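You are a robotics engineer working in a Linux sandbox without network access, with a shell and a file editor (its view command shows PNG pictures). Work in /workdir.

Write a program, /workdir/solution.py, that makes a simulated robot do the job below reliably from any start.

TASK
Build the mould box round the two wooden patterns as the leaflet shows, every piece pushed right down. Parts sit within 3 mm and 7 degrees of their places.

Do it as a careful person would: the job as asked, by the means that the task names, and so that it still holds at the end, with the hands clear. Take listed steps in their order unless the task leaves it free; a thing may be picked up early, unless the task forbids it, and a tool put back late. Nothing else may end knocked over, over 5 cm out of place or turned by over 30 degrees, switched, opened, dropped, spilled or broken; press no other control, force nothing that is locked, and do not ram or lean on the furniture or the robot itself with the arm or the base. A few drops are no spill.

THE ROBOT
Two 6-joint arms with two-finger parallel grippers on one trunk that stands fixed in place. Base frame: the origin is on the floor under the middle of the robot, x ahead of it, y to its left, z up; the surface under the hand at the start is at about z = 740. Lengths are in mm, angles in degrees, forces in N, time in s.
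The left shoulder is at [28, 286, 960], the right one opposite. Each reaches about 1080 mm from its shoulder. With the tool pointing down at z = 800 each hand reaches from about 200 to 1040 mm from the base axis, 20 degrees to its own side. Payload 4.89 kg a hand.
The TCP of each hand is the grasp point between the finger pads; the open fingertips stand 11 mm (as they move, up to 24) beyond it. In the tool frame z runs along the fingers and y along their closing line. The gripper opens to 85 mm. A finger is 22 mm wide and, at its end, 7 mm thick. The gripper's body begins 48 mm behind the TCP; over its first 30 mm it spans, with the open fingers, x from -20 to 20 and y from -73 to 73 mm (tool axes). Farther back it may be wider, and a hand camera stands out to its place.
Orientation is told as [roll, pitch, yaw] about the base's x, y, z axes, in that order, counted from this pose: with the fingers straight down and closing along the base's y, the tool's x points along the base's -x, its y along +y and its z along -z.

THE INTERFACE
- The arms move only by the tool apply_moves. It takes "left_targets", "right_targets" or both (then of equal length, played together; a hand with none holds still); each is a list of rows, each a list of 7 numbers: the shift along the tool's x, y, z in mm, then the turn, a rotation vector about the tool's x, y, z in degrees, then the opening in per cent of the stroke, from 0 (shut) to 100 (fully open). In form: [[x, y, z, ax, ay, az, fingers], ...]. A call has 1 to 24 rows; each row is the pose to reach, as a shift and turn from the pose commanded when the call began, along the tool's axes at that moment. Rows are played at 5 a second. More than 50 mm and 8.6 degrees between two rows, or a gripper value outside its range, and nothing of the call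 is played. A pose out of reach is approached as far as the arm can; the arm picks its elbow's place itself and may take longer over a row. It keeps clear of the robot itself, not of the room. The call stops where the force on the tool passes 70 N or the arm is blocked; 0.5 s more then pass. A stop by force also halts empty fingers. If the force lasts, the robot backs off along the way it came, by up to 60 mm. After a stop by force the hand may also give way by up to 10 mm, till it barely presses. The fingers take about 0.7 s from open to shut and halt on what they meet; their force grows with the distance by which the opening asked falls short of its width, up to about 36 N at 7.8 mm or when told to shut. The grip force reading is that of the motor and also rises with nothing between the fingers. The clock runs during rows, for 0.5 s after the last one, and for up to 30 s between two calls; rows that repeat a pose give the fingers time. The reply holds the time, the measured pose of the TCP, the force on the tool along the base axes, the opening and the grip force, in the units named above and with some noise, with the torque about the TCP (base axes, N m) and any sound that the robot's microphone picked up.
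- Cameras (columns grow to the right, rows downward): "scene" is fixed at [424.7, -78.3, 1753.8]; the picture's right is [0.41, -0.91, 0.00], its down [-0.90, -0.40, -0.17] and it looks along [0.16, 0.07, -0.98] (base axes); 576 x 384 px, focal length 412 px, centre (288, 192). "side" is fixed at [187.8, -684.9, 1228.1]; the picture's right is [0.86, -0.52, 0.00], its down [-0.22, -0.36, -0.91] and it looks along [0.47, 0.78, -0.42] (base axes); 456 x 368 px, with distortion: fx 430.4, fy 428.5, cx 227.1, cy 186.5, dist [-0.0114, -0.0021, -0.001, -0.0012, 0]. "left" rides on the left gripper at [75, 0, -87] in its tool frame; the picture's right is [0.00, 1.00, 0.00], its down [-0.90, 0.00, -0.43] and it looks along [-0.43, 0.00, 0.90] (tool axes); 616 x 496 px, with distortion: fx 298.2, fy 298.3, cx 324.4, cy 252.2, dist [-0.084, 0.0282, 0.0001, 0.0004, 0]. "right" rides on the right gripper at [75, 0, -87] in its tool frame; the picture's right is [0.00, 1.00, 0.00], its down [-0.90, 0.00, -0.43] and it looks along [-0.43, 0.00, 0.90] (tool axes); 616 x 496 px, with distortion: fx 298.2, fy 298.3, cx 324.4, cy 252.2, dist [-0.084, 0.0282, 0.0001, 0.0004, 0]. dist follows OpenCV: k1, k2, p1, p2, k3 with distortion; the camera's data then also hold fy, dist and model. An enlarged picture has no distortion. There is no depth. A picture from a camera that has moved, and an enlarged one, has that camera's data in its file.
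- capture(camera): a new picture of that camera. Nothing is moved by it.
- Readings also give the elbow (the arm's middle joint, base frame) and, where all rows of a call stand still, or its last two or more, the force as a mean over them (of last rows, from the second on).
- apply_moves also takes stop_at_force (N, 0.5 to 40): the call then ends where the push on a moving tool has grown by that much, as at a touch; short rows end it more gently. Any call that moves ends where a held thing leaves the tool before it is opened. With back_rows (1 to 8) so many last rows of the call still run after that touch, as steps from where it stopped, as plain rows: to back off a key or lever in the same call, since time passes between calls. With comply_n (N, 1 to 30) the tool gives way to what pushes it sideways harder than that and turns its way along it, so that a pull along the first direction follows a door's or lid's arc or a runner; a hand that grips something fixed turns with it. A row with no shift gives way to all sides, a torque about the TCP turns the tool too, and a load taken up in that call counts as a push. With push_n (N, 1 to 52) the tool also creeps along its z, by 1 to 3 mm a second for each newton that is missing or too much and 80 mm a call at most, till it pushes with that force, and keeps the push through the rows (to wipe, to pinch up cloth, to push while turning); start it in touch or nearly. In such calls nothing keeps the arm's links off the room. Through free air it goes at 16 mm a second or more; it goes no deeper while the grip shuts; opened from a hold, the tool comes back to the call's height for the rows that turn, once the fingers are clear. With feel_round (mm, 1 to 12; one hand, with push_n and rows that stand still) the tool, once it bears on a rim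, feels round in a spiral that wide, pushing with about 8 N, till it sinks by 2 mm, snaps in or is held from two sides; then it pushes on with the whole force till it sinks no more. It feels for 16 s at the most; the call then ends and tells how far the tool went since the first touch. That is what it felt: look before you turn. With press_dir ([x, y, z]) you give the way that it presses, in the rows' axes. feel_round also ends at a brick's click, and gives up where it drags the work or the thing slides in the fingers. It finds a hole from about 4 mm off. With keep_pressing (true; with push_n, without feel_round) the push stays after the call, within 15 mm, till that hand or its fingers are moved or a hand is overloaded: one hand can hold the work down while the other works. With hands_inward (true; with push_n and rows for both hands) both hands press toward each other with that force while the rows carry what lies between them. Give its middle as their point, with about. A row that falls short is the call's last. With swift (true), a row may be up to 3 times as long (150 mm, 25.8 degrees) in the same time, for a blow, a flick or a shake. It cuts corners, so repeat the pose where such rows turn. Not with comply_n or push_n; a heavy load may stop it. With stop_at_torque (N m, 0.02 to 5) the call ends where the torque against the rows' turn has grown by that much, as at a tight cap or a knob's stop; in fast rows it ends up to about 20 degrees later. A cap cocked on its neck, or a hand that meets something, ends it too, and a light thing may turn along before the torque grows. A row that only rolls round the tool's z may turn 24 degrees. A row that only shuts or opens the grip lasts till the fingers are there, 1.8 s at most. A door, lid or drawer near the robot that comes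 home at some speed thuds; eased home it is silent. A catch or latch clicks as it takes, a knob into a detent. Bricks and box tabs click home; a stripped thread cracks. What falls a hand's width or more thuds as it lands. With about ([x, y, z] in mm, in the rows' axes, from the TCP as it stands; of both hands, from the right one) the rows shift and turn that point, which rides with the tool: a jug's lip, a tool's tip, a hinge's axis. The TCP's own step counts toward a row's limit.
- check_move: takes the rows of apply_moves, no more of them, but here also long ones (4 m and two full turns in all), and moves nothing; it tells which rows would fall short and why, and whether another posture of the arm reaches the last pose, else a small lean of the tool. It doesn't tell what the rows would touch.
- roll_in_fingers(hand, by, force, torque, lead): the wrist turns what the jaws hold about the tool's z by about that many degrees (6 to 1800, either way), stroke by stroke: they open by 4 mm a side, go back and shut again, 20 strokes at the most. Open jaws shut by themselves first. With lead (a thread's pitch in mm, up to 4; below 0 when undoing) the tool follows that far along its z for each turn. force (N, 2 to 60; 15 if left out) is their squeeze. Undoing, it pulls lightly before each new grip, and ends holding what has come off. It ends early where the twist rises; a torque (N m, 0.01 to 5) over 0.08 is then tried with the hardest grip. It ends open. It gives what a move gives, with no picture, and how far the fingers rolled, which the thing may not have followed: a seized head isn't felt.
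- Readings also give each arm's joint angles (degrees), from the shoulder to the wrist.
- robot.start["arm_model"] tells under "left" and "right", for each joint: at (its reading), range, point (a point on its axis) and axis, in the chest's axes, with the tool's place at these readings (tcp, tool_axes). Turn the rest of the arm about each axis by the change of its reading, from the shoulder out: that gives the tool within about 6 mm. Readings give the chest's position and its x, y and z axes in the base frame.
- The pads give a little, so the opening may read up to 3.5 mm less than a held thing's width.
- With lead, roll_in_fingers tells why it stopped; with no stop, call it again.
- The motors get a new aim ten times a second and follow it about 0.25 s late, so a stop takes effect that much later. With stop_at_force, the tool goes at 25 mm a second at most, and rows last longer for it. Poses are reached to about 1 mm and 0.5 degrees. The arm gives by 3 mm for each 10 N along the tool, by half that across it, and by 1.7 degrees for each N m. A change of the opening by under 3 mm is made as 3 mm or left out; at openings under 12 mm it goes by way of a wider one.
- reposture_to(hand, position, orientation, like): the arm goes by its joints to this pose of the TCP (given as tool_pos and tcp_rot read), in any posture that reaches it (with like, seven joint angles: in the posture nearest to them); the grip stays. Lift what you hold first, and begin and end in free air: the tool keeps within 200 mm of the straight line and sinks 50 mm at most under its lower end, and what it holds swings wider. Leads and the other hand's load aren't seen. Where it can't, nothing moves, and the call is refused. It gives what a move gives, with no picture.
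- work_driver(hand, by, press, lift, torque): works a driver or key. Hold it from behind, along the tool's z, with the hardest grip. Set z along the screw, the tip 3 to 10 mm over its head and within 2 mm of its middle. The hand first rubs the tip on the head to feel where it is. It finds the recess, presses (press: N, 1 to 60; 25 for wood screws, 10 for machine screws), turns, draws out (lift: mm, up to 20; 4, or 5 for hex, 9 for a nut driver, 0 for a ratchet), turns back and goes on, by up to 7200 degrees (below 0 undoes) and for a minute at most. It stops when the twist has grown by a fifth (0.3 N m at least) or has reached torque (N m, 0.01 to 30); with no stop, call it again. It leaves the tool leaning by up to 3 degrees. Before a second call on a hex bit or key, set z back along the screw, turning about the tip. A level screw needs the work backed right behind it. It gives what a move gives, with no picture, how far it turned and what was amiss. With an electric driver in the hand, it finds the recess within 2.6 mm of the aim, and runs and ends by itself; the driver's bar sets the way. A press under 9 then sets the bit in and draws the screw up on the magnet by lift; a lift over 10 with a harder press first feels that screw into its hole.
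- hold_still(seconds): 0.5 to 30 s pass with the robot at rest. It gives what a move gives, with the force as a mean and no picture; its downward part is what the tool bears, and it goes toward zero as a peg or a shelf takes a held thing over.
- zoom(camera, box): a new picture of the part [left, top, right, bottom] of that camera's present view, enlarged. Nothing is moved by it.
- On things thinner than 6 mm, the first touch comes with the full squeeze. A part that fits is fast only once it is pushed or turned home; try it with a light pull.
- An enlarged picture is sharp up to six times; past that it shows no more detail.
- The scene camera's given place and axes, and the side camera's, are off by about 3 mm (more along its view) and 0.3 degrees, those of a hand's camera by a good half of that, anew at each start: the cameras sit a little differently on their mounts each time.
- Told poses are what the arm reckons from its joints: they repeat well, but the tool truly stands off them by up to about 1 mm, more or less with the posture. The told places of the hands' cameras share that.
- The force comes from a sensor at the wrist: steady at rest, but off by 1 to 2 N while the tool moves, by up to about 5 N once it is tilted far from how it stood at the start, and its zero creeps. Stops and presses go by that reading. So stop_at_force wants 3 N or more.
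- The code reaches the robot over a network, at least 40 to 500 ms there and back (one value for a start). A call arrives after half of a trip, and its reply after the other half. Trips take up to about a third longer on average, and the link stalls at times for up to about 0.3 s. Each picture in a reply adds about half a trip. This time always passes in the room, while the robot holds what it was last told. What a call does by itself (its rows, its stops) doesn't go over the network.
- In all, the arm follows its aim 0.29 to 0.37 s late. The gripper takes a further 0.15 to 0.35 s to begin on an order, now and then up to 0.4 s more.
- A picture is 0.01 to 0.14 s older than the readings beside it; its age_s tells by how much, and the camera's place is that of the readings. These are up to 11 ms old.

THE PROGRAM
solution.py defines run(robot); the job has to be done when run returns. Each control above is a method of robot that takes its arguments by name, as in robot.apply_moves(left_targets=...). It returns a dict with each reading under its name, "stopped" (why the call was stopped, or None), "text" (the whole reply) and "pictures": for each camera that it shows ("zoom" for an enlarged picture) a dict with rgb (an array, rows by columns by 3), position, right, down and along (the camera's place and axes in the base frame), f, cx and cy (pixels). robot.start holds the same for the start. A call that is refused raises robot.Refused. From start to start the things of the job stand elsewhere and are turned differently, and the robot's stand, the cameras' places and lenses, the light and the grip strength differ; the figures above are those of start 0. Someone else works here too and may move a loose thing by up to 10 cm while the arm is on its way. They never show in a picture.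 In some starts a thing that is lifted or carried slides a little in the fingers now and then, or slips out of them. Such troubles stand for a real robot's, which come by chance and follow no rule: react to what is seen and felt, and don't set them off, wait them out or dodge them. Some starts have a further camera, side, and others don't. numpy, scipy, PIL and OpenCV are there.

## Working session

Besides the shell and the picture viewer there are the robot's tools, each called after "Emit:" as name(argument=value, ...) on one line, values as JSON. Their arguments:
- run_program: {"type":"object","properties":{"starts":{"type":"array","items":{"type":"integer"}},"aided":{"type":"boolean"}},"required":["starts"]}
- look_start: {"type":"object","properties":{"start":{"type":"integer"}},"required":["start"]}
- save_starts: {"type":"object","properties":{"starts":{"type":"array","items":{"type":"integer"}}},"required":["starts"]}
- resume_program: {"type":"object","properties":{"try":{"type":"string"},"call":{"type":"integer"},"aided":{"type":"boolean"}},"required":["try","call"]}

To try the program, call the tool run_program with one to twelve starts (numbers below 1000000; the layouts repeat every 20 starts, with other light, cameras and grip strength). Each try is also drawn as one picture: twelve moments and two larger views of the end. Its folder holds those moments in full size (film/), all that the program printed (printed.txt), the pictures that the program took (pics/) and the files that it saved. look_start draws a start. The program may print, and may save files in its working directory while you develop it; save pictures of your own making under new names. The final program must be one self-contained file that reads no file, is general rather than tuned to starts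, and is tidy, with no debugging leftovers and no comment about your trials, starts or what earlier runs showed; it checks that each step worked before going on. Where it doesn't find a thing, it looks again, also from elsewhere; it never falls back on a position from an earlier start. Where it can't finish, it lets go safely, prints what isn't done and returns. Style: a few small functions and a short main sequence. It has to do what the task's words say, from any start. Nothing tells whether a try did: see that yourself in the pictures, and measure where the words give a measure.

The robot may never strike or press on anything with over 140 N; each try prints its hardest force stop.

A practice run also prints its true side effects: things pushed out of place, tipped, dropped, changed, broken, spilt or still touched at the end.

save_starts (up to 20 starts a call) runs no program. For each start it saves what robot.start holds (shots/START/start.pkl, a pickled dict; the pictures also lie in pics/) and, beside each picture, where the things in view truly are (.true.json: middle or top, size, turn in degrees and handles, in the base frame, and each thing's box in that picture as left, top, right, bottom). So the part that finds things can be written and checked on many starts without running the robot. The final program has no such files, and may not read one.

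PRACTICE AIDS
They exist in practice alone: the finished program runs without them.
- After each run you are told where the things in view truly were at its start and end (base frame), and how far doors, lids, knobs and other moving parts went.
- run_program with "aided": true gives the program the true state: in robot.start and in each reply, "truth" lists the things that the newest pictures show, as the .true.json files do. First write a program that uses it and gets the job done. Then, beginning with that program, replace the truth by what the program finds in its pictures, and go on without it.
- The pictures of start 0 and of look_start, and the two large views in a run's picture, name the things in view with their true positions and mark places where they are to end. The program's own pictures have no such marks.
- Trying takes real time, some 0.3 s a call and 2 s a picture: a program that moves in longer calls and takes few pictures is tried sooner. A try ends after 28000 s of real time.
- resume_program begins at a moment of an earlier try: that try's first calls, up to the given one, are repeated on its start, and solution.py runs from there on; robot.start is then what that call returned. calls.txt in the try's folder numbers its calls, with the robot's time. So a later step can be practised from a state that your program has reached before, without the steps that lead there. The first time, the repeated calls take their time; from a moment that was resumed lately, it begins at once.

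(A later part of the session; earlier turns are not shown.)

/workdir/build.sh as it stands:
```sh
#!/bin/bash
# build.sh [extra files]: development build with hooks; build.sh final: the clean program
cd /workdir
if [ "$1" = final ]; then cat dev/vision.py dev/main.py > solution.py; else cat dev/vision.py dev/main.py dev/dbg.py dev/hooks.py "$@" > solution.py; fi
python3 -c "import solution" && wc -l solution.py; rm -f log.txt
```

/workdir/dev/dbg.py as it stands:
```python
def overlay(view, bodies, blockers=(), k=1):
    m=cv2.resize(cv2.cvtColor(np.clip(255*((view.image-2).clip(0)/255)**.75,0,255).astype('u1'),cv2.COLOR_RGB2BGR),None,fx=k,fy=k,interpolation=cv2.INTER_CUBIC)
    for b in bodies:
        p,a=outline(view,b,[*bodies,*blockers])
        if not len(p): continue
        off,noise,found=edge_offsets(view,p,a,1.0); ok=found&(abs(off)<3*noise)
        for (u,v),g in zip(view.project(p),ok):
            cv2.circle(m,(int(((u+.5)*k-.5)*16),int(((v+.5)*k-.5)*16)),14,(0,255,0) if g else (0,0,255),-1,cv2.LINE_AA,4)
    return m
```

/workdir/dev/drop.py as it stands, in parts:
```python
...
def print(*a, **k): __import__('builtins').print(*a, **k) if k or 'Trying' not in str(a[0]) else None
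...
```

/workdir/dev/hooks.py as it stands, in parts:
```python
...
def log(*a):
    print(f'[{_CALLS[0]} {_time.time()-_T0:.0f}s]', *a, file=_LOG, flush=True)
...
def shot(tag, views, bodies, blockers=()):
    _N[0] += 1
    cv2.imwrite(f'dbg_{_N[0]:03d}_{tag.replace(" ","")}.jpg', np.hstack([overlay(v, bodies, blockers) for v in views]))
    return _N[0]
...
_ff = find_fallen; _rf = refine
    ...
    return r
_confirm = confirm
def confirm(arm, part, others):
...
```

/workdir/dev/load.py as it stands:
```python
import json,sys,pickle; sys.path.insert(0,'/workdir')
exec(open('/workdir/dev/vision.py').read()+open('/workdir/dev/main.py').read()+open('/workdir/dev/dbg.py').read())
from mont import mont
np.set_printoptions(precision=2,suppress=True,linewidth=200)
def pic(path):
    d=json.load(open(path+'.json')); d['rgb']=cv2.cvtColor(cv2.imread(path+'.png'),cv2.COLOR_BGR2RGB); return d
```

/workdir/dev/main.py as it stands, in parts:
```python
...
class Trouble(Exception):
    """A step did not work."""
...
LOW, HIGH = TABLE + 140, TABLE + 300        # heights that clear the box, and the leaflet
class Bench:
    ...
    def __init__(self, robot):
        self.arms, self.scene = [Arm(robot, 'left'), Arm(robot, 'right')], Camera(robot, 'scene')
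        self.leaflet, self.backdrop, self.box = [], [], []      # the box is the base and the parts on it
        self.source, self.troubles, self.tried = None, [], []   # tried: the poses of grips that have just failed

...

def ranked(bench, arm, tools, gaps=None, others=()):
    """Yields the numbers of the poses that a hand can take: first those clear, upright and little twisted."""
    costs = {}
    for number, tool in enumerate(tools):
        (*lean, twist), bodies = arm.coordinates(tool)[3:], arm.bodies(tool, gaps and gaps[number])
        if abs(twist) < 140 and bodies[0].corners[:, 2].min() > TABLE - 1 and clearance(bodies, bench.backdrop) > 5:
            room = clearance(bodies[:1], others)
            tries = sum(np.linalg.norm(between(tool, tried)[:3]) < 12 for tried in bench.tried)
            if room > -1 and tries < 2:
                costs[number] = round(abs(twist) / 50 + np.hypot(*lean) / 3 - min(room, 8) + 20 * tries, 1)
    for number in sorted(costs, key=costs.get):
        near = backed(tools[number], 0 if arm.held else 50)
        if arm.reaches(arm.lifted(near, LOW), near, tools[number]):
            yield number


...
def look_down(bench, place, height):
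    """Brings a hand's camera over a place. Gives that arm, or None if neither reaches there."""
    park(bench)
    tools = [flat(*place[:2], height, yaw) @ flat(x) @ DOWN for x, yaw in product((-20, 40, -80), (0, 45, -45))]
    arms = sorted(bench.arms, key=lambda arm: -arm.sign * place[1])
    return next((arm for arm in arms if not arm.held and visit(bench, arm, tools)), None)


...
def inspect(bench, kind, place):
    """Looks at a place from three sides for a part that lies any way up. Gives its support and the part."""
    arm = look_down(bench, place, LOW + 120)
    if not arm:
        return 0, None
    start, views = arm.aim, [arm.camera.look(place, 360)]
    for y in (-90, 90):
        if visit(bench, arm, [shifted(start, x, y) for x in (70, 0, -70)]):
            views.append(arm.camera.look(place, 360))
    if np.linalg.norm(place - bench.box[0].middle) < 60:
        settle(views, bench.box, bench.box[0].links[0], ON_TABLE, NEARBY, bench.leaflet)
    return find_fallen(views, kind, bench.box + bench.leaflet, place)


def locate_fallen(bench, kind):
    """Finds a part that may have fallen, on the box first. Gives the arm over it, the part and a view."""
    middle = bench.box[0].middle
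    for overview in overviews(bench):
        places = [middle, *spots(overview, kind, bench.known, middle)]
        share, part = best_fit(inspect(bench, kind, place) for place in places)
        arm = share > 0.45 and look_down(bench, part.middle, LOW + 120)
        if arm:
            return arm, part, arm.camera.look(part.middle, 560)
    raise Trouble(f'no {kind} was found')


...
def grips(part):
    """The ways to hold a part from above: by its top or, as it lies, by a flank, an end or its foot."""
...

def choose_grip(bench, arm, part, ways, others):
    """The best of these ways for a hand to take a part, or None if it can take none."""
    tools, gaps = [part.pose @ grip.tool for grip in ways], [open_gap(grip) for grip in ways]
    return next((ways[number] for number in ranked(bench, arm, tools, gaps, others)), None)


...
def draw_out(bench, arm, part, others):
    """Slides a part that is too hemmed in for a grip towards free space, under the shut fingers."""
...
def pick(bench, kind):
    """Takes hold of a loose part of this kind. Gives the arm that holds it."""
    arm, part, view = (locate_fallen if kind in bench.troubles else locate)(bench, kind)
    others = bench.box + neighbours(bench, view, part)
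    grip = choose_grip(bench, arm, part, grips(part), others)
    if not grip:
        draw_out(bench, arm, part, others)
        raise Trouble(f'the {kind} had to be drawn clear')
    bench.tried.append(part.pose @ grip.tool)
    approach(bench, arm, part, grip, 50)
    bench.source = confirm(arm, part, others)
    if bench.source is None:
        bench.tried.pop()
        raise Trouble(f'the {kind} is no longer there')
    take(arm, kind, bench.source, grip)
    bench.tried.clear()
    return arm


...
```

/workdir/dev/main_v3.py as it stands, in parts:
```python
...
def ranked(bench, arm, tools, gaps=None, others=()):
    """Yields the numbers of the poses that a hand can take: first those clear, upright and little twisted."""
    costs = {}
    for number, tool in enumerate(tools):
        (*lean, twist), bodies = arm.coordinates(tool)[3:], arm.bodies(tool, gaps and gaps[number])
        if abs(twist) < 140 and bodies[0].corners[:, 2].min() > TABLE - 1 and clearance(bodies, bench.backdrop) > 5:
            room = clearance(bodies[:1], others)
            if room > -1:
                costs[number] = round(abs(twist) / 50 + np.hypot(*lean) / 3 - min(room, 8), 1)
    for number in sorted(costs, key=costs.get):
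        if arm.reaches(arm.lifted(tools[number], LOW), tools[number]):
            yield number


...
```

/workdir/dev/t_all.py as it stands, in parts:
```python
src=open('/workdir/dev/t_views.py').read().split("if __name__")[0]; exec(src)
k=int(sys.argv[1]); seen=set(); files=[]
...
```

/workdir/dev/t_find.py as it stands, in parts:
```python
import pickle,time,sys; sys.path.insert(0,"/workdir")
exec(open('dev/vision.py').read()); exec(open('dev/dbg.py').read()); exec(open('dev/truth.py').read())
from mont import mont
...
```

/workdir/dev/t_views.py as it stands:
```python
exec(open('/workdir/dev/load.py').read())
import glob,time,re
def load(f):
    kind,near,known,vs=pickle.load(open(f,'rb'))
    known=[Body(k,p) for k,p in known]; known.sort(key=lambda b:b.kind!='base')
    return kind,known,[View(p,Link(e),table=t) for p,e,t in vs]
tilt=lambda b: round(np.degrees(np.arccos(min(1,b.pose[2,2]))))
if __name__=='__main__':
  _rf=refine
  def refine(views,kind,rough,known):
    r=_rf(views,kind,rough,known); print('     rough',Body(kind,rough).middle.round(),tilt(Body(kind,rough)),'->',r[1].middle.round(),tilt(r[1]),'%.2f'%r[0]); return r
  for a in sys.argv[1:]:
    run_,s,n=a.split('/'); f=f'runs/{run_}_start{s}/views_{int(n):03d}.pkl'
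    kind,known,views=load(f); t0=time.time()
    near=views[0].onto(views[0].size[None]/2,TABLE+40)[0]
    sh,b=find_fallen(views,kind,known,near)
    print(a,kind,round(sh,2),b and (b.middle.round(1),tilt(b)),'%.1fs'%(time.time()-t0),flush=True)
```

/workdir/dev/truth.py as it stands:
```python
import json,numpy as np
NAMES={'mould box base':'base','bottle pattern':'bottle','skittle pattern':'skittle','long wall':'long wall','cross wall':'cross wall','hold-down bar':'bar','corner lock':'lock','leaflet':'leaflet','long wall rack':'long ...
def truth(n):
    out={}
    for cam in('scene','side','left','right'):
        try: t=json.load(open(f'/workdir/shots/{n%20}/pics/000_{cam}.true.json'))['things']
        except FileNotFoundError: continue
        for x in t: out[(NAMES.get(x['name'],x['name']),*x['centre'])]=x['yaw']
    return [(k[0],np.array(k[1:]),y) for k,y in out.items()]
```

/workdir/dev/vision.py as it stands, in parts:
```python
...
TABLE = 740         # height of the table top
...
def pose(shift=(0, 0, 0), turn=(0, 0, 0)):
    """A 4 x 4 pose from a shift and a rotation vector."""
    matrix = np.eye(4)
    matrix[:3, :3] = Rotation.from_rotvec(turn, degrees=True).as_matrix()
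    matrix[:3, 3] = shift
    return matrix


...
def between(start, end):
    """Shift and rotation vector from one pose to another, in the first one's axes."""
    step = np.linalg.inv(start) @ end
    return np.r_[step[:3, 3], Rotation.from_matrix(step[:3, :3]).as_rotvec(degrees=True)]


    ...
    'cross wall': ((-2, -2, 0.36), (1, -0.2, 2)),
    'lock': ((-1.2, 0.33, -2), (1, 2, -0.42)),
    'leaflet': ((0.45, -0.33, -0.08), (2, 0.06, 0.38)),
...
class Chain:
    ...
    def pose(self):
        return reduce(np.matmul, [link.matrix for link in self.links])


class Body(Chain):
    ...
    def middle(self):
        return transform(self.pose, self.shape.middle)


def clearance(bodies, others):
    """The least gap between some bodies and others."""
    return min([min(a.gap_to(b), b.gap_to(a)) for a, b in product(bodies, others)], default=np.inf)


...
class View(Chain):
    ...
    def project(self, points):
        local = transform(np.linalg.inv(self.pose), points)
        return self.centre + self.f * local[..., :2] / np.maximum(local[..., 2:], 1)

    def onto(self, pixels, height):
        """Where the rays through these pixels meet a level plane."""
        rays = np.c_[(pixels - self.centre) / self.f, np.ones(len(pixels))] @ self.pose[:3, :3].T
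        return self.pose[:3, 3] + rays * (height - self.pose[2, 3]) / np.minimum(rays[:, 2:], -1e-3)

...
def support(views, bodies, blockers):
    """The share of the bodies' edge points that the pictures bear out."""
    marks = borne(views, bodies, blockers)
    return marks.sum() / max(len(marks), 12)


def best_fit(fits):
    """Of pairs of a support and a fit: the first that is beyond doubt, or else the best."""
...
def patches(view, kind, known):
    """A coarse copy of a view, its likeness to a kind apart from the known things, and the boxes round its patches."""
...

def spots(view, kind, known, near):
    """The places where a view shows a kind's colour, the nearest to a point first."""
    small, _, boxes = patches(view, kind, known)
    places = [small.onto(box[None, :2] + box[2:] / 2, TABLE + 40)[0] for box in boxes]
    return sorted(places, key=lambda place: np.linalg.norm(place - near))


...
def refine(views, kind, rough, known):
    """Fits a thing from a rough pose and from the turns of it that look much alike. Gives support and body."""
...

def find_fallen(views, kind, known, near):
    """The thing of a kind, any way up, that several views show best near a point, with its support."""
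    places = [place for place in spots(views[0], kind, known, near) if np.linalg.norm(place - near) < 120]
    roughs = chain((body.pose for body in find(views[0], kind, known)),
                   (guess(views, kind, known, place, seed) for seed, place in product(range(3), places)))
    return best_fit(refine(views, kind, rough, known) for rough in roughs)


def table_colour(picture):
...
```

View /tmp/m.jpg

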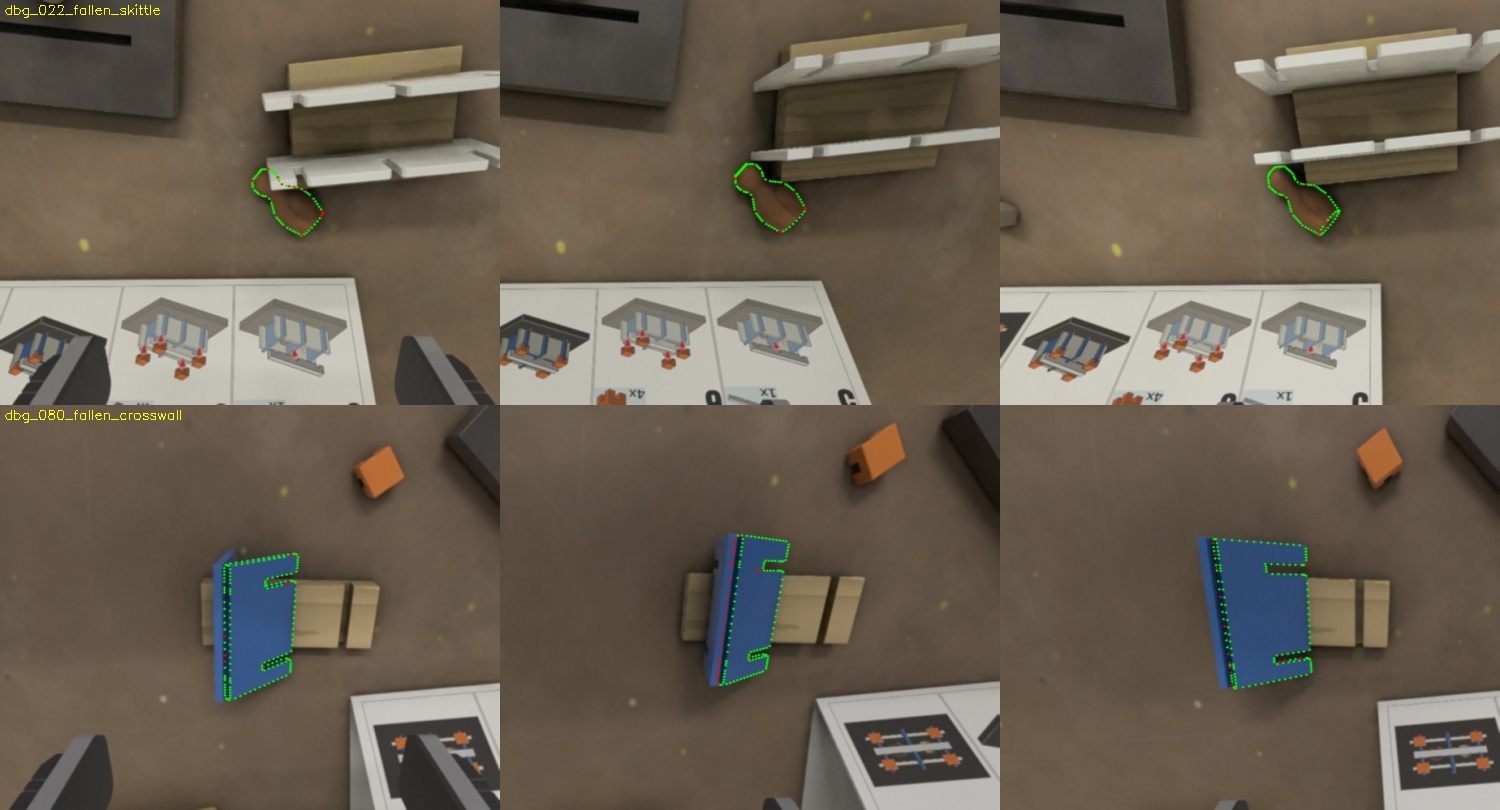

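```bash
cd /workdir; cp dev/main.py dev/main_v4.py; cp dev/vision.py dev/vision_v4.py
python3 - <<'E'
import re
v=open('dev/vision.py').read(); m=open('dev/main.py').read()
def rep(s,a,b):
    assert s.count(a)==1,(s.count(a),a); return s.replace(a,b)
v=rep(v,'''"""The thing of a kind, any way up, that several views show best near a point, with its support."""''',
 '''"""Yields pairs of a support and a thing of a kind, any way up, that several views show near a point."""''')
v=rep(v,"return best_fit(refine(views, kind, rough, known) for rough in roughs)","return (refine(views, kind, rough, known) for rough in roughs)")
m=rep(m,'''for a part that lies any way up. Gives its support and the part."""
    arm = look_down(bench, place, LOW + 120)
    if not arm:
        return 0, None''','''for parts that lie any way up. Gives them with their supports."""
    arm = look_down(bench, place, LOW + 120)
    if not arm:
        return []''')
m=rep(m,'''        places = [middle, *spots(overview, kind, bench.known, middle)]
        share, part = best_fit(inspect(bench, kind, place) for place in places)
''','''        places = spots(overview, kind, bench.known, middle)
        share, part = best_fit(pair for pair in inspect(bench, kind, middle) if clearance(pair[1:], bench.box) < 3)
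        if share < 0.6:
            elsewhere = (pair for place in places for pair in inspect(bench, kind, place))
            share, part = best_fit(chain([(share, part)], elsewhere))
''')
m=rep(m,'''def ranked(bench, arm, tools, gaps=None, others=()):''','''def ranked(bench, arm, tools, gaps=None, others=()):''')
m=rep(m,'''            tries = sum(np.linalg.norm(between(tool, tried)[:3]) < 12 for tried in bench.tried)
            if room > -1 and tries < 2:
                costs[number] = round(abs(twist) / 50 + np.hypot(*lean) / 3 - min(room, 8) + 20 * tries, 1)
''','''            if room > -1:
                costs[number] = round(abs(twist) / 50 + np.hypot(*lean) / 3 - min(room, 8), 1)
''')
m=rep(m,'''    grip = choose_grip(bench, arm, part, grips(part), others)
    if not grip:
        draw_out(bench, arm, part, others)
        raise Trouble(f'the {kind} had to be drawn clear')
    bench.tried.append(part.pose @ grip.tool)
''','''    choices = (choose_grip(bench, arm, part, untried(bench, grips(part), failures), others) for failures in (0, 1))
    grip = next(filter(None, choices), None)
    if not grip:
        bench.tried.clear()
        draw_out(bench, arm, part, others)
        raise Trouble(f'the {kind} had to be drawn clear')
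    bench.tried.append(grip)
''')
m=rep(m,'''def choose_grip(''','''def untried(bench, ways, most):
    """Those of the ways whose place on the part has failed so many times at most."""
    return [grip for grip in ways
            if sum(np.linalg.norm(between(grip.tool, tried.tool)[:3]) < 12 for tried in bench.tried) <= most]


def choose_grip(''')
m=rep(m,"# tried: the poses of grips that have just failed","# tried: the grips that have just failed")
open('dev/vision.py','w').write(v); open('dev/main.py','w').write(m)
h=open('dev/hooks.py').read()
a=h.index('def find_fallen'); b=h.index('_confirm = confirm')
h=h[:a]+'''def find_fallen(views, kind, known, near):
    n = shot('inspect_' + kind, views, [], known)
    _pickle.dump((kind, near, [(b.kind, b.pose) for b in known], [(v.picture, v.links[1].matrix, v.table) for v in views]), open(f'views_{n:03d}.pkl', 'wb'))
    for r in _ff(views, kind, known, near):
        b = r[1]
        if r[0] > 0.4: log('  FALLEN', n, shot('fallen_' + kind, views, [b], known), (b.middle.round(1), 'tilt', round(np.degrees(np.arccos(min(1, b.pose[2, 2])))), 'sup %.2f' % r[0], 'NOTE'))
        yield r
'''+h[b:]
open('dev/hooks.py','w').write(h)
t=open('dev/t_views.py').read()
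t=t.replace("sh,b=find_fallen(views,kind,known,near)","sh,b=best_fit(p for p in find_fallen(views,kind,known,near) if clearance(p[1:],[k for k in known if k.kind!='leaflet'])<3)")
open('dev/t_box.py','w').write(t)
t=open('dev/t_views.py').read().replace("sh,b=find_fallen(views,kind,known,near)","sh,b=best_fit(find_fallen(views,kind,known,near))")
open('dev/t_views.py','w').write(t)
E
python3 dev/t_box.py 026/124/112 026/124/119 026/124/127
```

```text
     rough [571. -72. 750.] 0 -> [571. -72. 750.] 2 0.96
026/124/112 lock -1 None 9.8s
     rough [570. -74. 750.] 0 -> [570. -73. 751.] 1 0.96
026/124/119 lock -1 None 9.6s
     rough [570. -73. 750.] 0 -> [570. -74. 750.] 2 0.99
026/124/127 lock -1 None 10.0s
```

```bash
cd /workdir; cat > /tmp/t.py <<'E'
__name__='x'
exec(open('/workdir/dev/t_views.py').read())
kind,known,views=load('runs/026_start124/views_112.pkl')
near=views[0].onto(views[0].size[None]/2,TABLE+40)[0]
print(near, known[0].middle, views[0].pose[:3,3])
for v in views: print(spots(v,kind,known,near))
v=views[0]; r,g,b=np.log(v.image[402,268]/v.table); print(g,r-g,b-g, v.table)
small,l,boxes=patches(v,kind,known); print(boxes, small.size)
E
python3 /tmp/t.py
```

```text
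[472.79  97.22 780.  ] [480.33  97.58 758.  ] [ 387.63   97.5  1087.22]
[array([555.78, -56.24, 780.  ])]
[array([553.85,  96.68, 780.  ]), array([561.42, -64.07, 780.  ])]
[array([556.31,  48.14, 780.  ]), array([561.9 , -49.06, 780.  ])]
0.58676404 0.3517915 -0.36400872 [71.68 60.51 49.11]
[array([ 36, 349,  59,  58])] [616 500]
```

```bash
cd /workdir; python3 - <<'E'
v=open('dev/vision.py').read()
def rep(s,a,b):
    assert s.count(a)==1,(s.count(a),a); return s.replace(a,b)
v=rep(v,'''    places = [place for place in spots(views[0], kind, known, near) if np.linalg.norm(place - near) < 120]
''','''    places = max((spots(view, kind, known, near, 120) for view in views), key=len)
''')
v=rep(v,'''def spots(view, kind, known, near):
    """The places where a view shows a kind's colour, the nearest to a point first."""''','''def spots(view, kind, known, near, within=np.inf):
    """The places round a point where a view shows a kind's colour, the nearest first."""''')
v=rep(v,'''    return sorted(places, key=lambda place: np.linalg.norm(place - near))''','''    distances = [np.linalg.norm(place - near) for place in places]
    return [places[number] for number in np.argsort(distances) if distances[number] < within]''')
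open('dev/vision.py','w').write(v)
E
python3 dev/t_box.py 026/124/112 026/124/119 026/124/127; cat dev/t_col.py | head -30
```

```text
     rough [571. -72. 750.] 0 -> [571. -72. 750.] 2 0.96
     rough [536.  76. 840.] 115 -> [536.  77. 843.] 35 0.00
     rough [535.  77. 841.] 115 -> [536.  77. 843.] 35 0.00
     rough [535.  78. 842.] 116 -> [536.  77. 843.] 35 0.00
026/124/112 lock 0 (array([536.3,  76.9, 842.7]), 35) 32.1s
     rough [570. -74. 750.] 0 -> [570. -73. 751.] 1 0.96
     rough [536.  76. 841.] 114 -> [538.  76. 843.] 35 0.00
     rough [536.  77. 841.] 114 -> [538.  76. 843.] 35 0.00
     rough [537.  75. 841.] 116 -> [538.  76. 843.] 35 0.00
026/124/119 lock 0 (array([537.5,  75.8, 842.6]), 35) 30.7s
     rough [570. -73. 750.] 0 -> [570. -74. 750.] 2 0.99
     rough [537.  76. 840.] 114 -> [538.  76. 842.] 35 0.00
     rough [537.  76. 839.] 113 -> [538.  76. 842.] 35 0.00
     rough [536.  75. 839.] 25 -> [538.  76. 842.] 35 0.00
026/124/127 lock 0 (array([537.8,  76.3, 842.1]), 35) 30.1s
import pickle,time,sys; sys.path.insert(0,"/workdir")
exec(open('dev/vision.py').read()); exec(open('dev/truth.py').read())
from collections import defaultdict
S=defaultdict(list); tabs=[]
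for n in range(40):
    st=pickle.load(open(f'shots/{n}/start.pkl','rb'))
    for cam in('scene','left','right'):
        pic=st['pictures'][cam]; v=View(pic,table=table_colour(pic)); t=np.log(v.table); tabs.append((n,cam,v.table[1],t[0]-t[1],t[2]-t[1]))
        r,g,b=np.log(v.image/v.table).transpose(2,0,1); col=np.dstack([g,r-g,b-g])
        for x in json.load(open(f'shots/{n}/pics/000_{cam}.true.json'))['things']:
            k=NAMES.get(x['name'])
            if k is None: continue
            m=flat(*x['centre'][:2],x['foot_top_z'][0],x['yaw'])
            if k=='leaflet': m=m@flat(0,-79.5)
            B=Body(k,m)
            px=v.project(B.corners)
            if k!='leaflet' and not v.shows(px).all(): continue
            if cam!='scene' and k!='leaflet' and np.abs(px-v.centre).max()>230: continue
            fit([v],[B],{B.links[0]:(8,8,0,0,0,1)},[10,8,5,3,2])
            if support(v,B)<.7: continue
            mk=cv2.erode(v.cover([B]),np.ones((3,3)))>0
            if mk.sum()>15: S[k].append((n,cam,*np.median(col[mk],0),t[0]-t[2]))
np.set_printoptions(precision=2,suppress=True,linewidth=200)
T=np.array([t[2:] for t in tabs]); print('table G,a,b',np.percentile(T,[0,5,50,95,100],axis=0).T)
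for k,r in S.items():
    a=np.array([x[2:] for x in r]); print(k,len(a),'L',np.percentile(a[:,0],[0,5,50,95,100]),'a',np.percentile(a[:,1],[0,5,50,95,100]),'b',np.percentile(a[:,2],[0,5,50,95,100]))
a=np.array([x[2:] for x in S['leaflet']]); o=np.argsort(a[:,2])[:8]; print([S['leaflet'][i][:2] for i in o]); print(a[o])
pickle.dump(dict(S),open('/tmp/S.pkl','wb'))
```

```bash
cd /workdir; cat > /tmp/t.py <<'E'
import pickle,numpy as np
np.set_printoptions(precision=2,suppress=True,linewidth=200)
S=pickle.load(open('/tmp/S.pkl','rb'))
for k,r in S.items():
    a=np.array([x[2:] for x in r]); print(k,len(a),'L',np.percentile(a[:,0],[0,5,50,95,100]),'a',np.percentile(a[:,1],[0,5,50,95,100]),'b',np.percentile(a[:,2],[0,5,50,95,100]))
__name__='x'
exec(open('/workdir/dev/t_views.py').read())
kind,known,views=load('runs/026_start124/views_112.pkl')
for v in views:
    u,w=v.project(np.array([536,77,850.])).astype(int); r,g,b=np.log(v.image[w,u]/v.table); print(g,r-g,b-g, v.image[w,u])
E
python3 /tmp/t.py
```

```text
base 36 L [-0.41 -0.39 -0.33 -0.26 -0.24] a [-0.13 -0.13 -0.12 -0.08 -0.05] b [0.12 0.13 0.17 0.19 0.19]
bottle 55 L [-0.08  0.36  0.59  0.77  0.8 ] a [-0.11 -0.09 -0.07 -0.03 -0.  ] b [-0.06 -0.05 -0.01  0.01  0.02]
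long wall 98 L [0.15 0.34 0.73 0.92 0.98] a [-0.2  -0.19 -0.18 -0.14 -0.1 ] b [0.12 0.15 0.19 0.21 0.23]
cross wall 131 L [-0.7  -0.61 -0.2   0.15  0.21] a [-0.68 -0.59 -0.45 -0.32 -0.21] b [0.38 0.59 0.68 0.76 0.79]
bar 42 L [0.55 0.58 0.75 0.85 0.9 ] a [-0.22 -0.21 -0.2  -0.16 -0.14] b [0.19 0.2  0.25 0.27 0.27]
lock 195 L [0.01 0.08 0.25 0.41 0.47] a [0.37 0.41 0.47 0.52 0.54] b [-0.78 -0.75 -0.64 -0.55 -0.49]
cross rack 39 L [-0.52 -0.39 -0.11  0.07  0.13] a [-0.23 -0.1  -0.06 -0.02  0.01] b [-0.11 -0.09 -0.03  0.17  0.43]
long rack 32 L [-0.31 -0.19  0.32  0.53  0.67] a [-0.18 -0.17 -0.13 -0.03 -0.03] b [-0.12 -0.12  0.11  0.19  0.2 ]
leaflet 50 L [-0.77 -0.42  0.84  0.99  1.  ] a [-0.2  -0.2  -0.18 -0.16 -0.15] b [0.15 0.19 0.21 0.23 0.24]
skittle 34 L [-0.56 -0.55 -0.31 -0.13 -0.11] a [0.16 0.21 0.24 0.26 0.28] b [-0.25 -0.23 -0.2  -0.17 -0.07]
0.58797264 0.35079116 -0.36663964 [183.28 108.93  61.28]
0.55085325 0.3747939 -0.39929736 [180.89 104.96  57.15]
0.5371436 0.42619503 -0.6160652 [187.84 103.53  45.39]
```

```bash
cd /workdir; sed -i "s/'lock': ((-1.2, 0.33, -2), (1, 2, -0.42))/'lock': ((-1.2, 0.31, -2), (1, 2, -0.34))/" dev/vision.py; python3 dev/t_box.py 026/124/112 026/124/119; cat dev/t_all.py; cat dev/truth.py
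```

```text
     rough [571. -72. 750.] 0 -> [571. -72. 750.] 2 0.96
     rough [592.  76. 751.] 0 -> [593.  76. 746.] 89 0.00
     rough [536.  78. 842.] 60 -> [536.  77. 843.] 35 0.90
026/124/112 lock 0.9 (array([536.3,  76.9, 842.7]), 35) 26.1s
     rough [570. -74. 750.] 0 -> [570. -73. 751.] 2 0.95
     rough [596.  63. 751.] 0 -> [608.  58. 732.] 89 0.00
     rough [537.  75. 841.] 117 -> [538.  76. 843.] 35 0.92
026/124/119 lock 0.92 (array([537.5,  75.8, 842.6]), 35) 25.7s
src=open('/workdir/dev/t_views.py').read().split("if __name__")[0]; exec(src)
k=int(sys.argv[1]); seen=set(); files=[]
for f in sorted(glob.glob('runs/024_*/views_*.pkl')):
    kind,known,views=load(f); near=views[0].onto(views[0].size[None]/2,TABLE+40)[0]
    key=(f.split('/')[1],kind,len(known),tuple((near/40).round()))
    if key not in seen: seen.add(key); files.append(f)
print(len(files))
for f in files[k::2]:
    kind,known,views=load(f); t0=time.time(); near=views[0].onto(views[0].size[None]/2,TABLE+40)[0]
    standing = list(find(views[0], kind, known))
    for place in spots(views[0], kind, known, near):
        if np.linalg.norm(place - near) < 120:
            roughs = chain((body.pose for body in standing if np.linalg.norm(body.middle - place) < 70),(guess(views, kind, known, place, seed) for seed in range(3)))
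            share, b = best_fit(refine(views, kind, rough, known) for rough in roughs)
            fill=np.mean([v.likeness(kind)[v.cover([b])>0].mean() for v in views]); 
            ring=np.mean([v.likeness(kind)[(grown(v.cover([b]),8)-grown(v.cover([b]),3))>0].mean() for v in views])
            print(f[14:17],f[-7:-4],kind,b.middle.round(),tilt(b),'share %.2f fill %.2f ring %.2f'%(share,fill,ring),'%.0fs'%(time.time()-t0),flush=True)
import json,numpy as np
NAMES={'mould box base':'base','bottle pattern':'bottle','skittle pattern':'skittle','long wall':'long wall','cross wall':'cross wall','hold-down bar':'bar','corner lock':'lock','leaflet':'leaflet','long wall rack':'long rack','cross wall rack':'cross rack'}
def truth(n):
    out={}
    for cam in('scene','side','left','right'):
        try: t=json.load(open(f'/workdir/shots/{n%20}/pics/000_{cam}.true.json'))['things']
        except FileNotFoundError: continue
        for x in t: out[(NAMES.get(x['name'],x['name']),*x['centre'])]=x['yaw']
    return [(k[0],np.array(k[1:]),y) for k,y in out.items()]
```

```bash
cd /workdir; ./build.sh
```

```text
1263 solution.py
```

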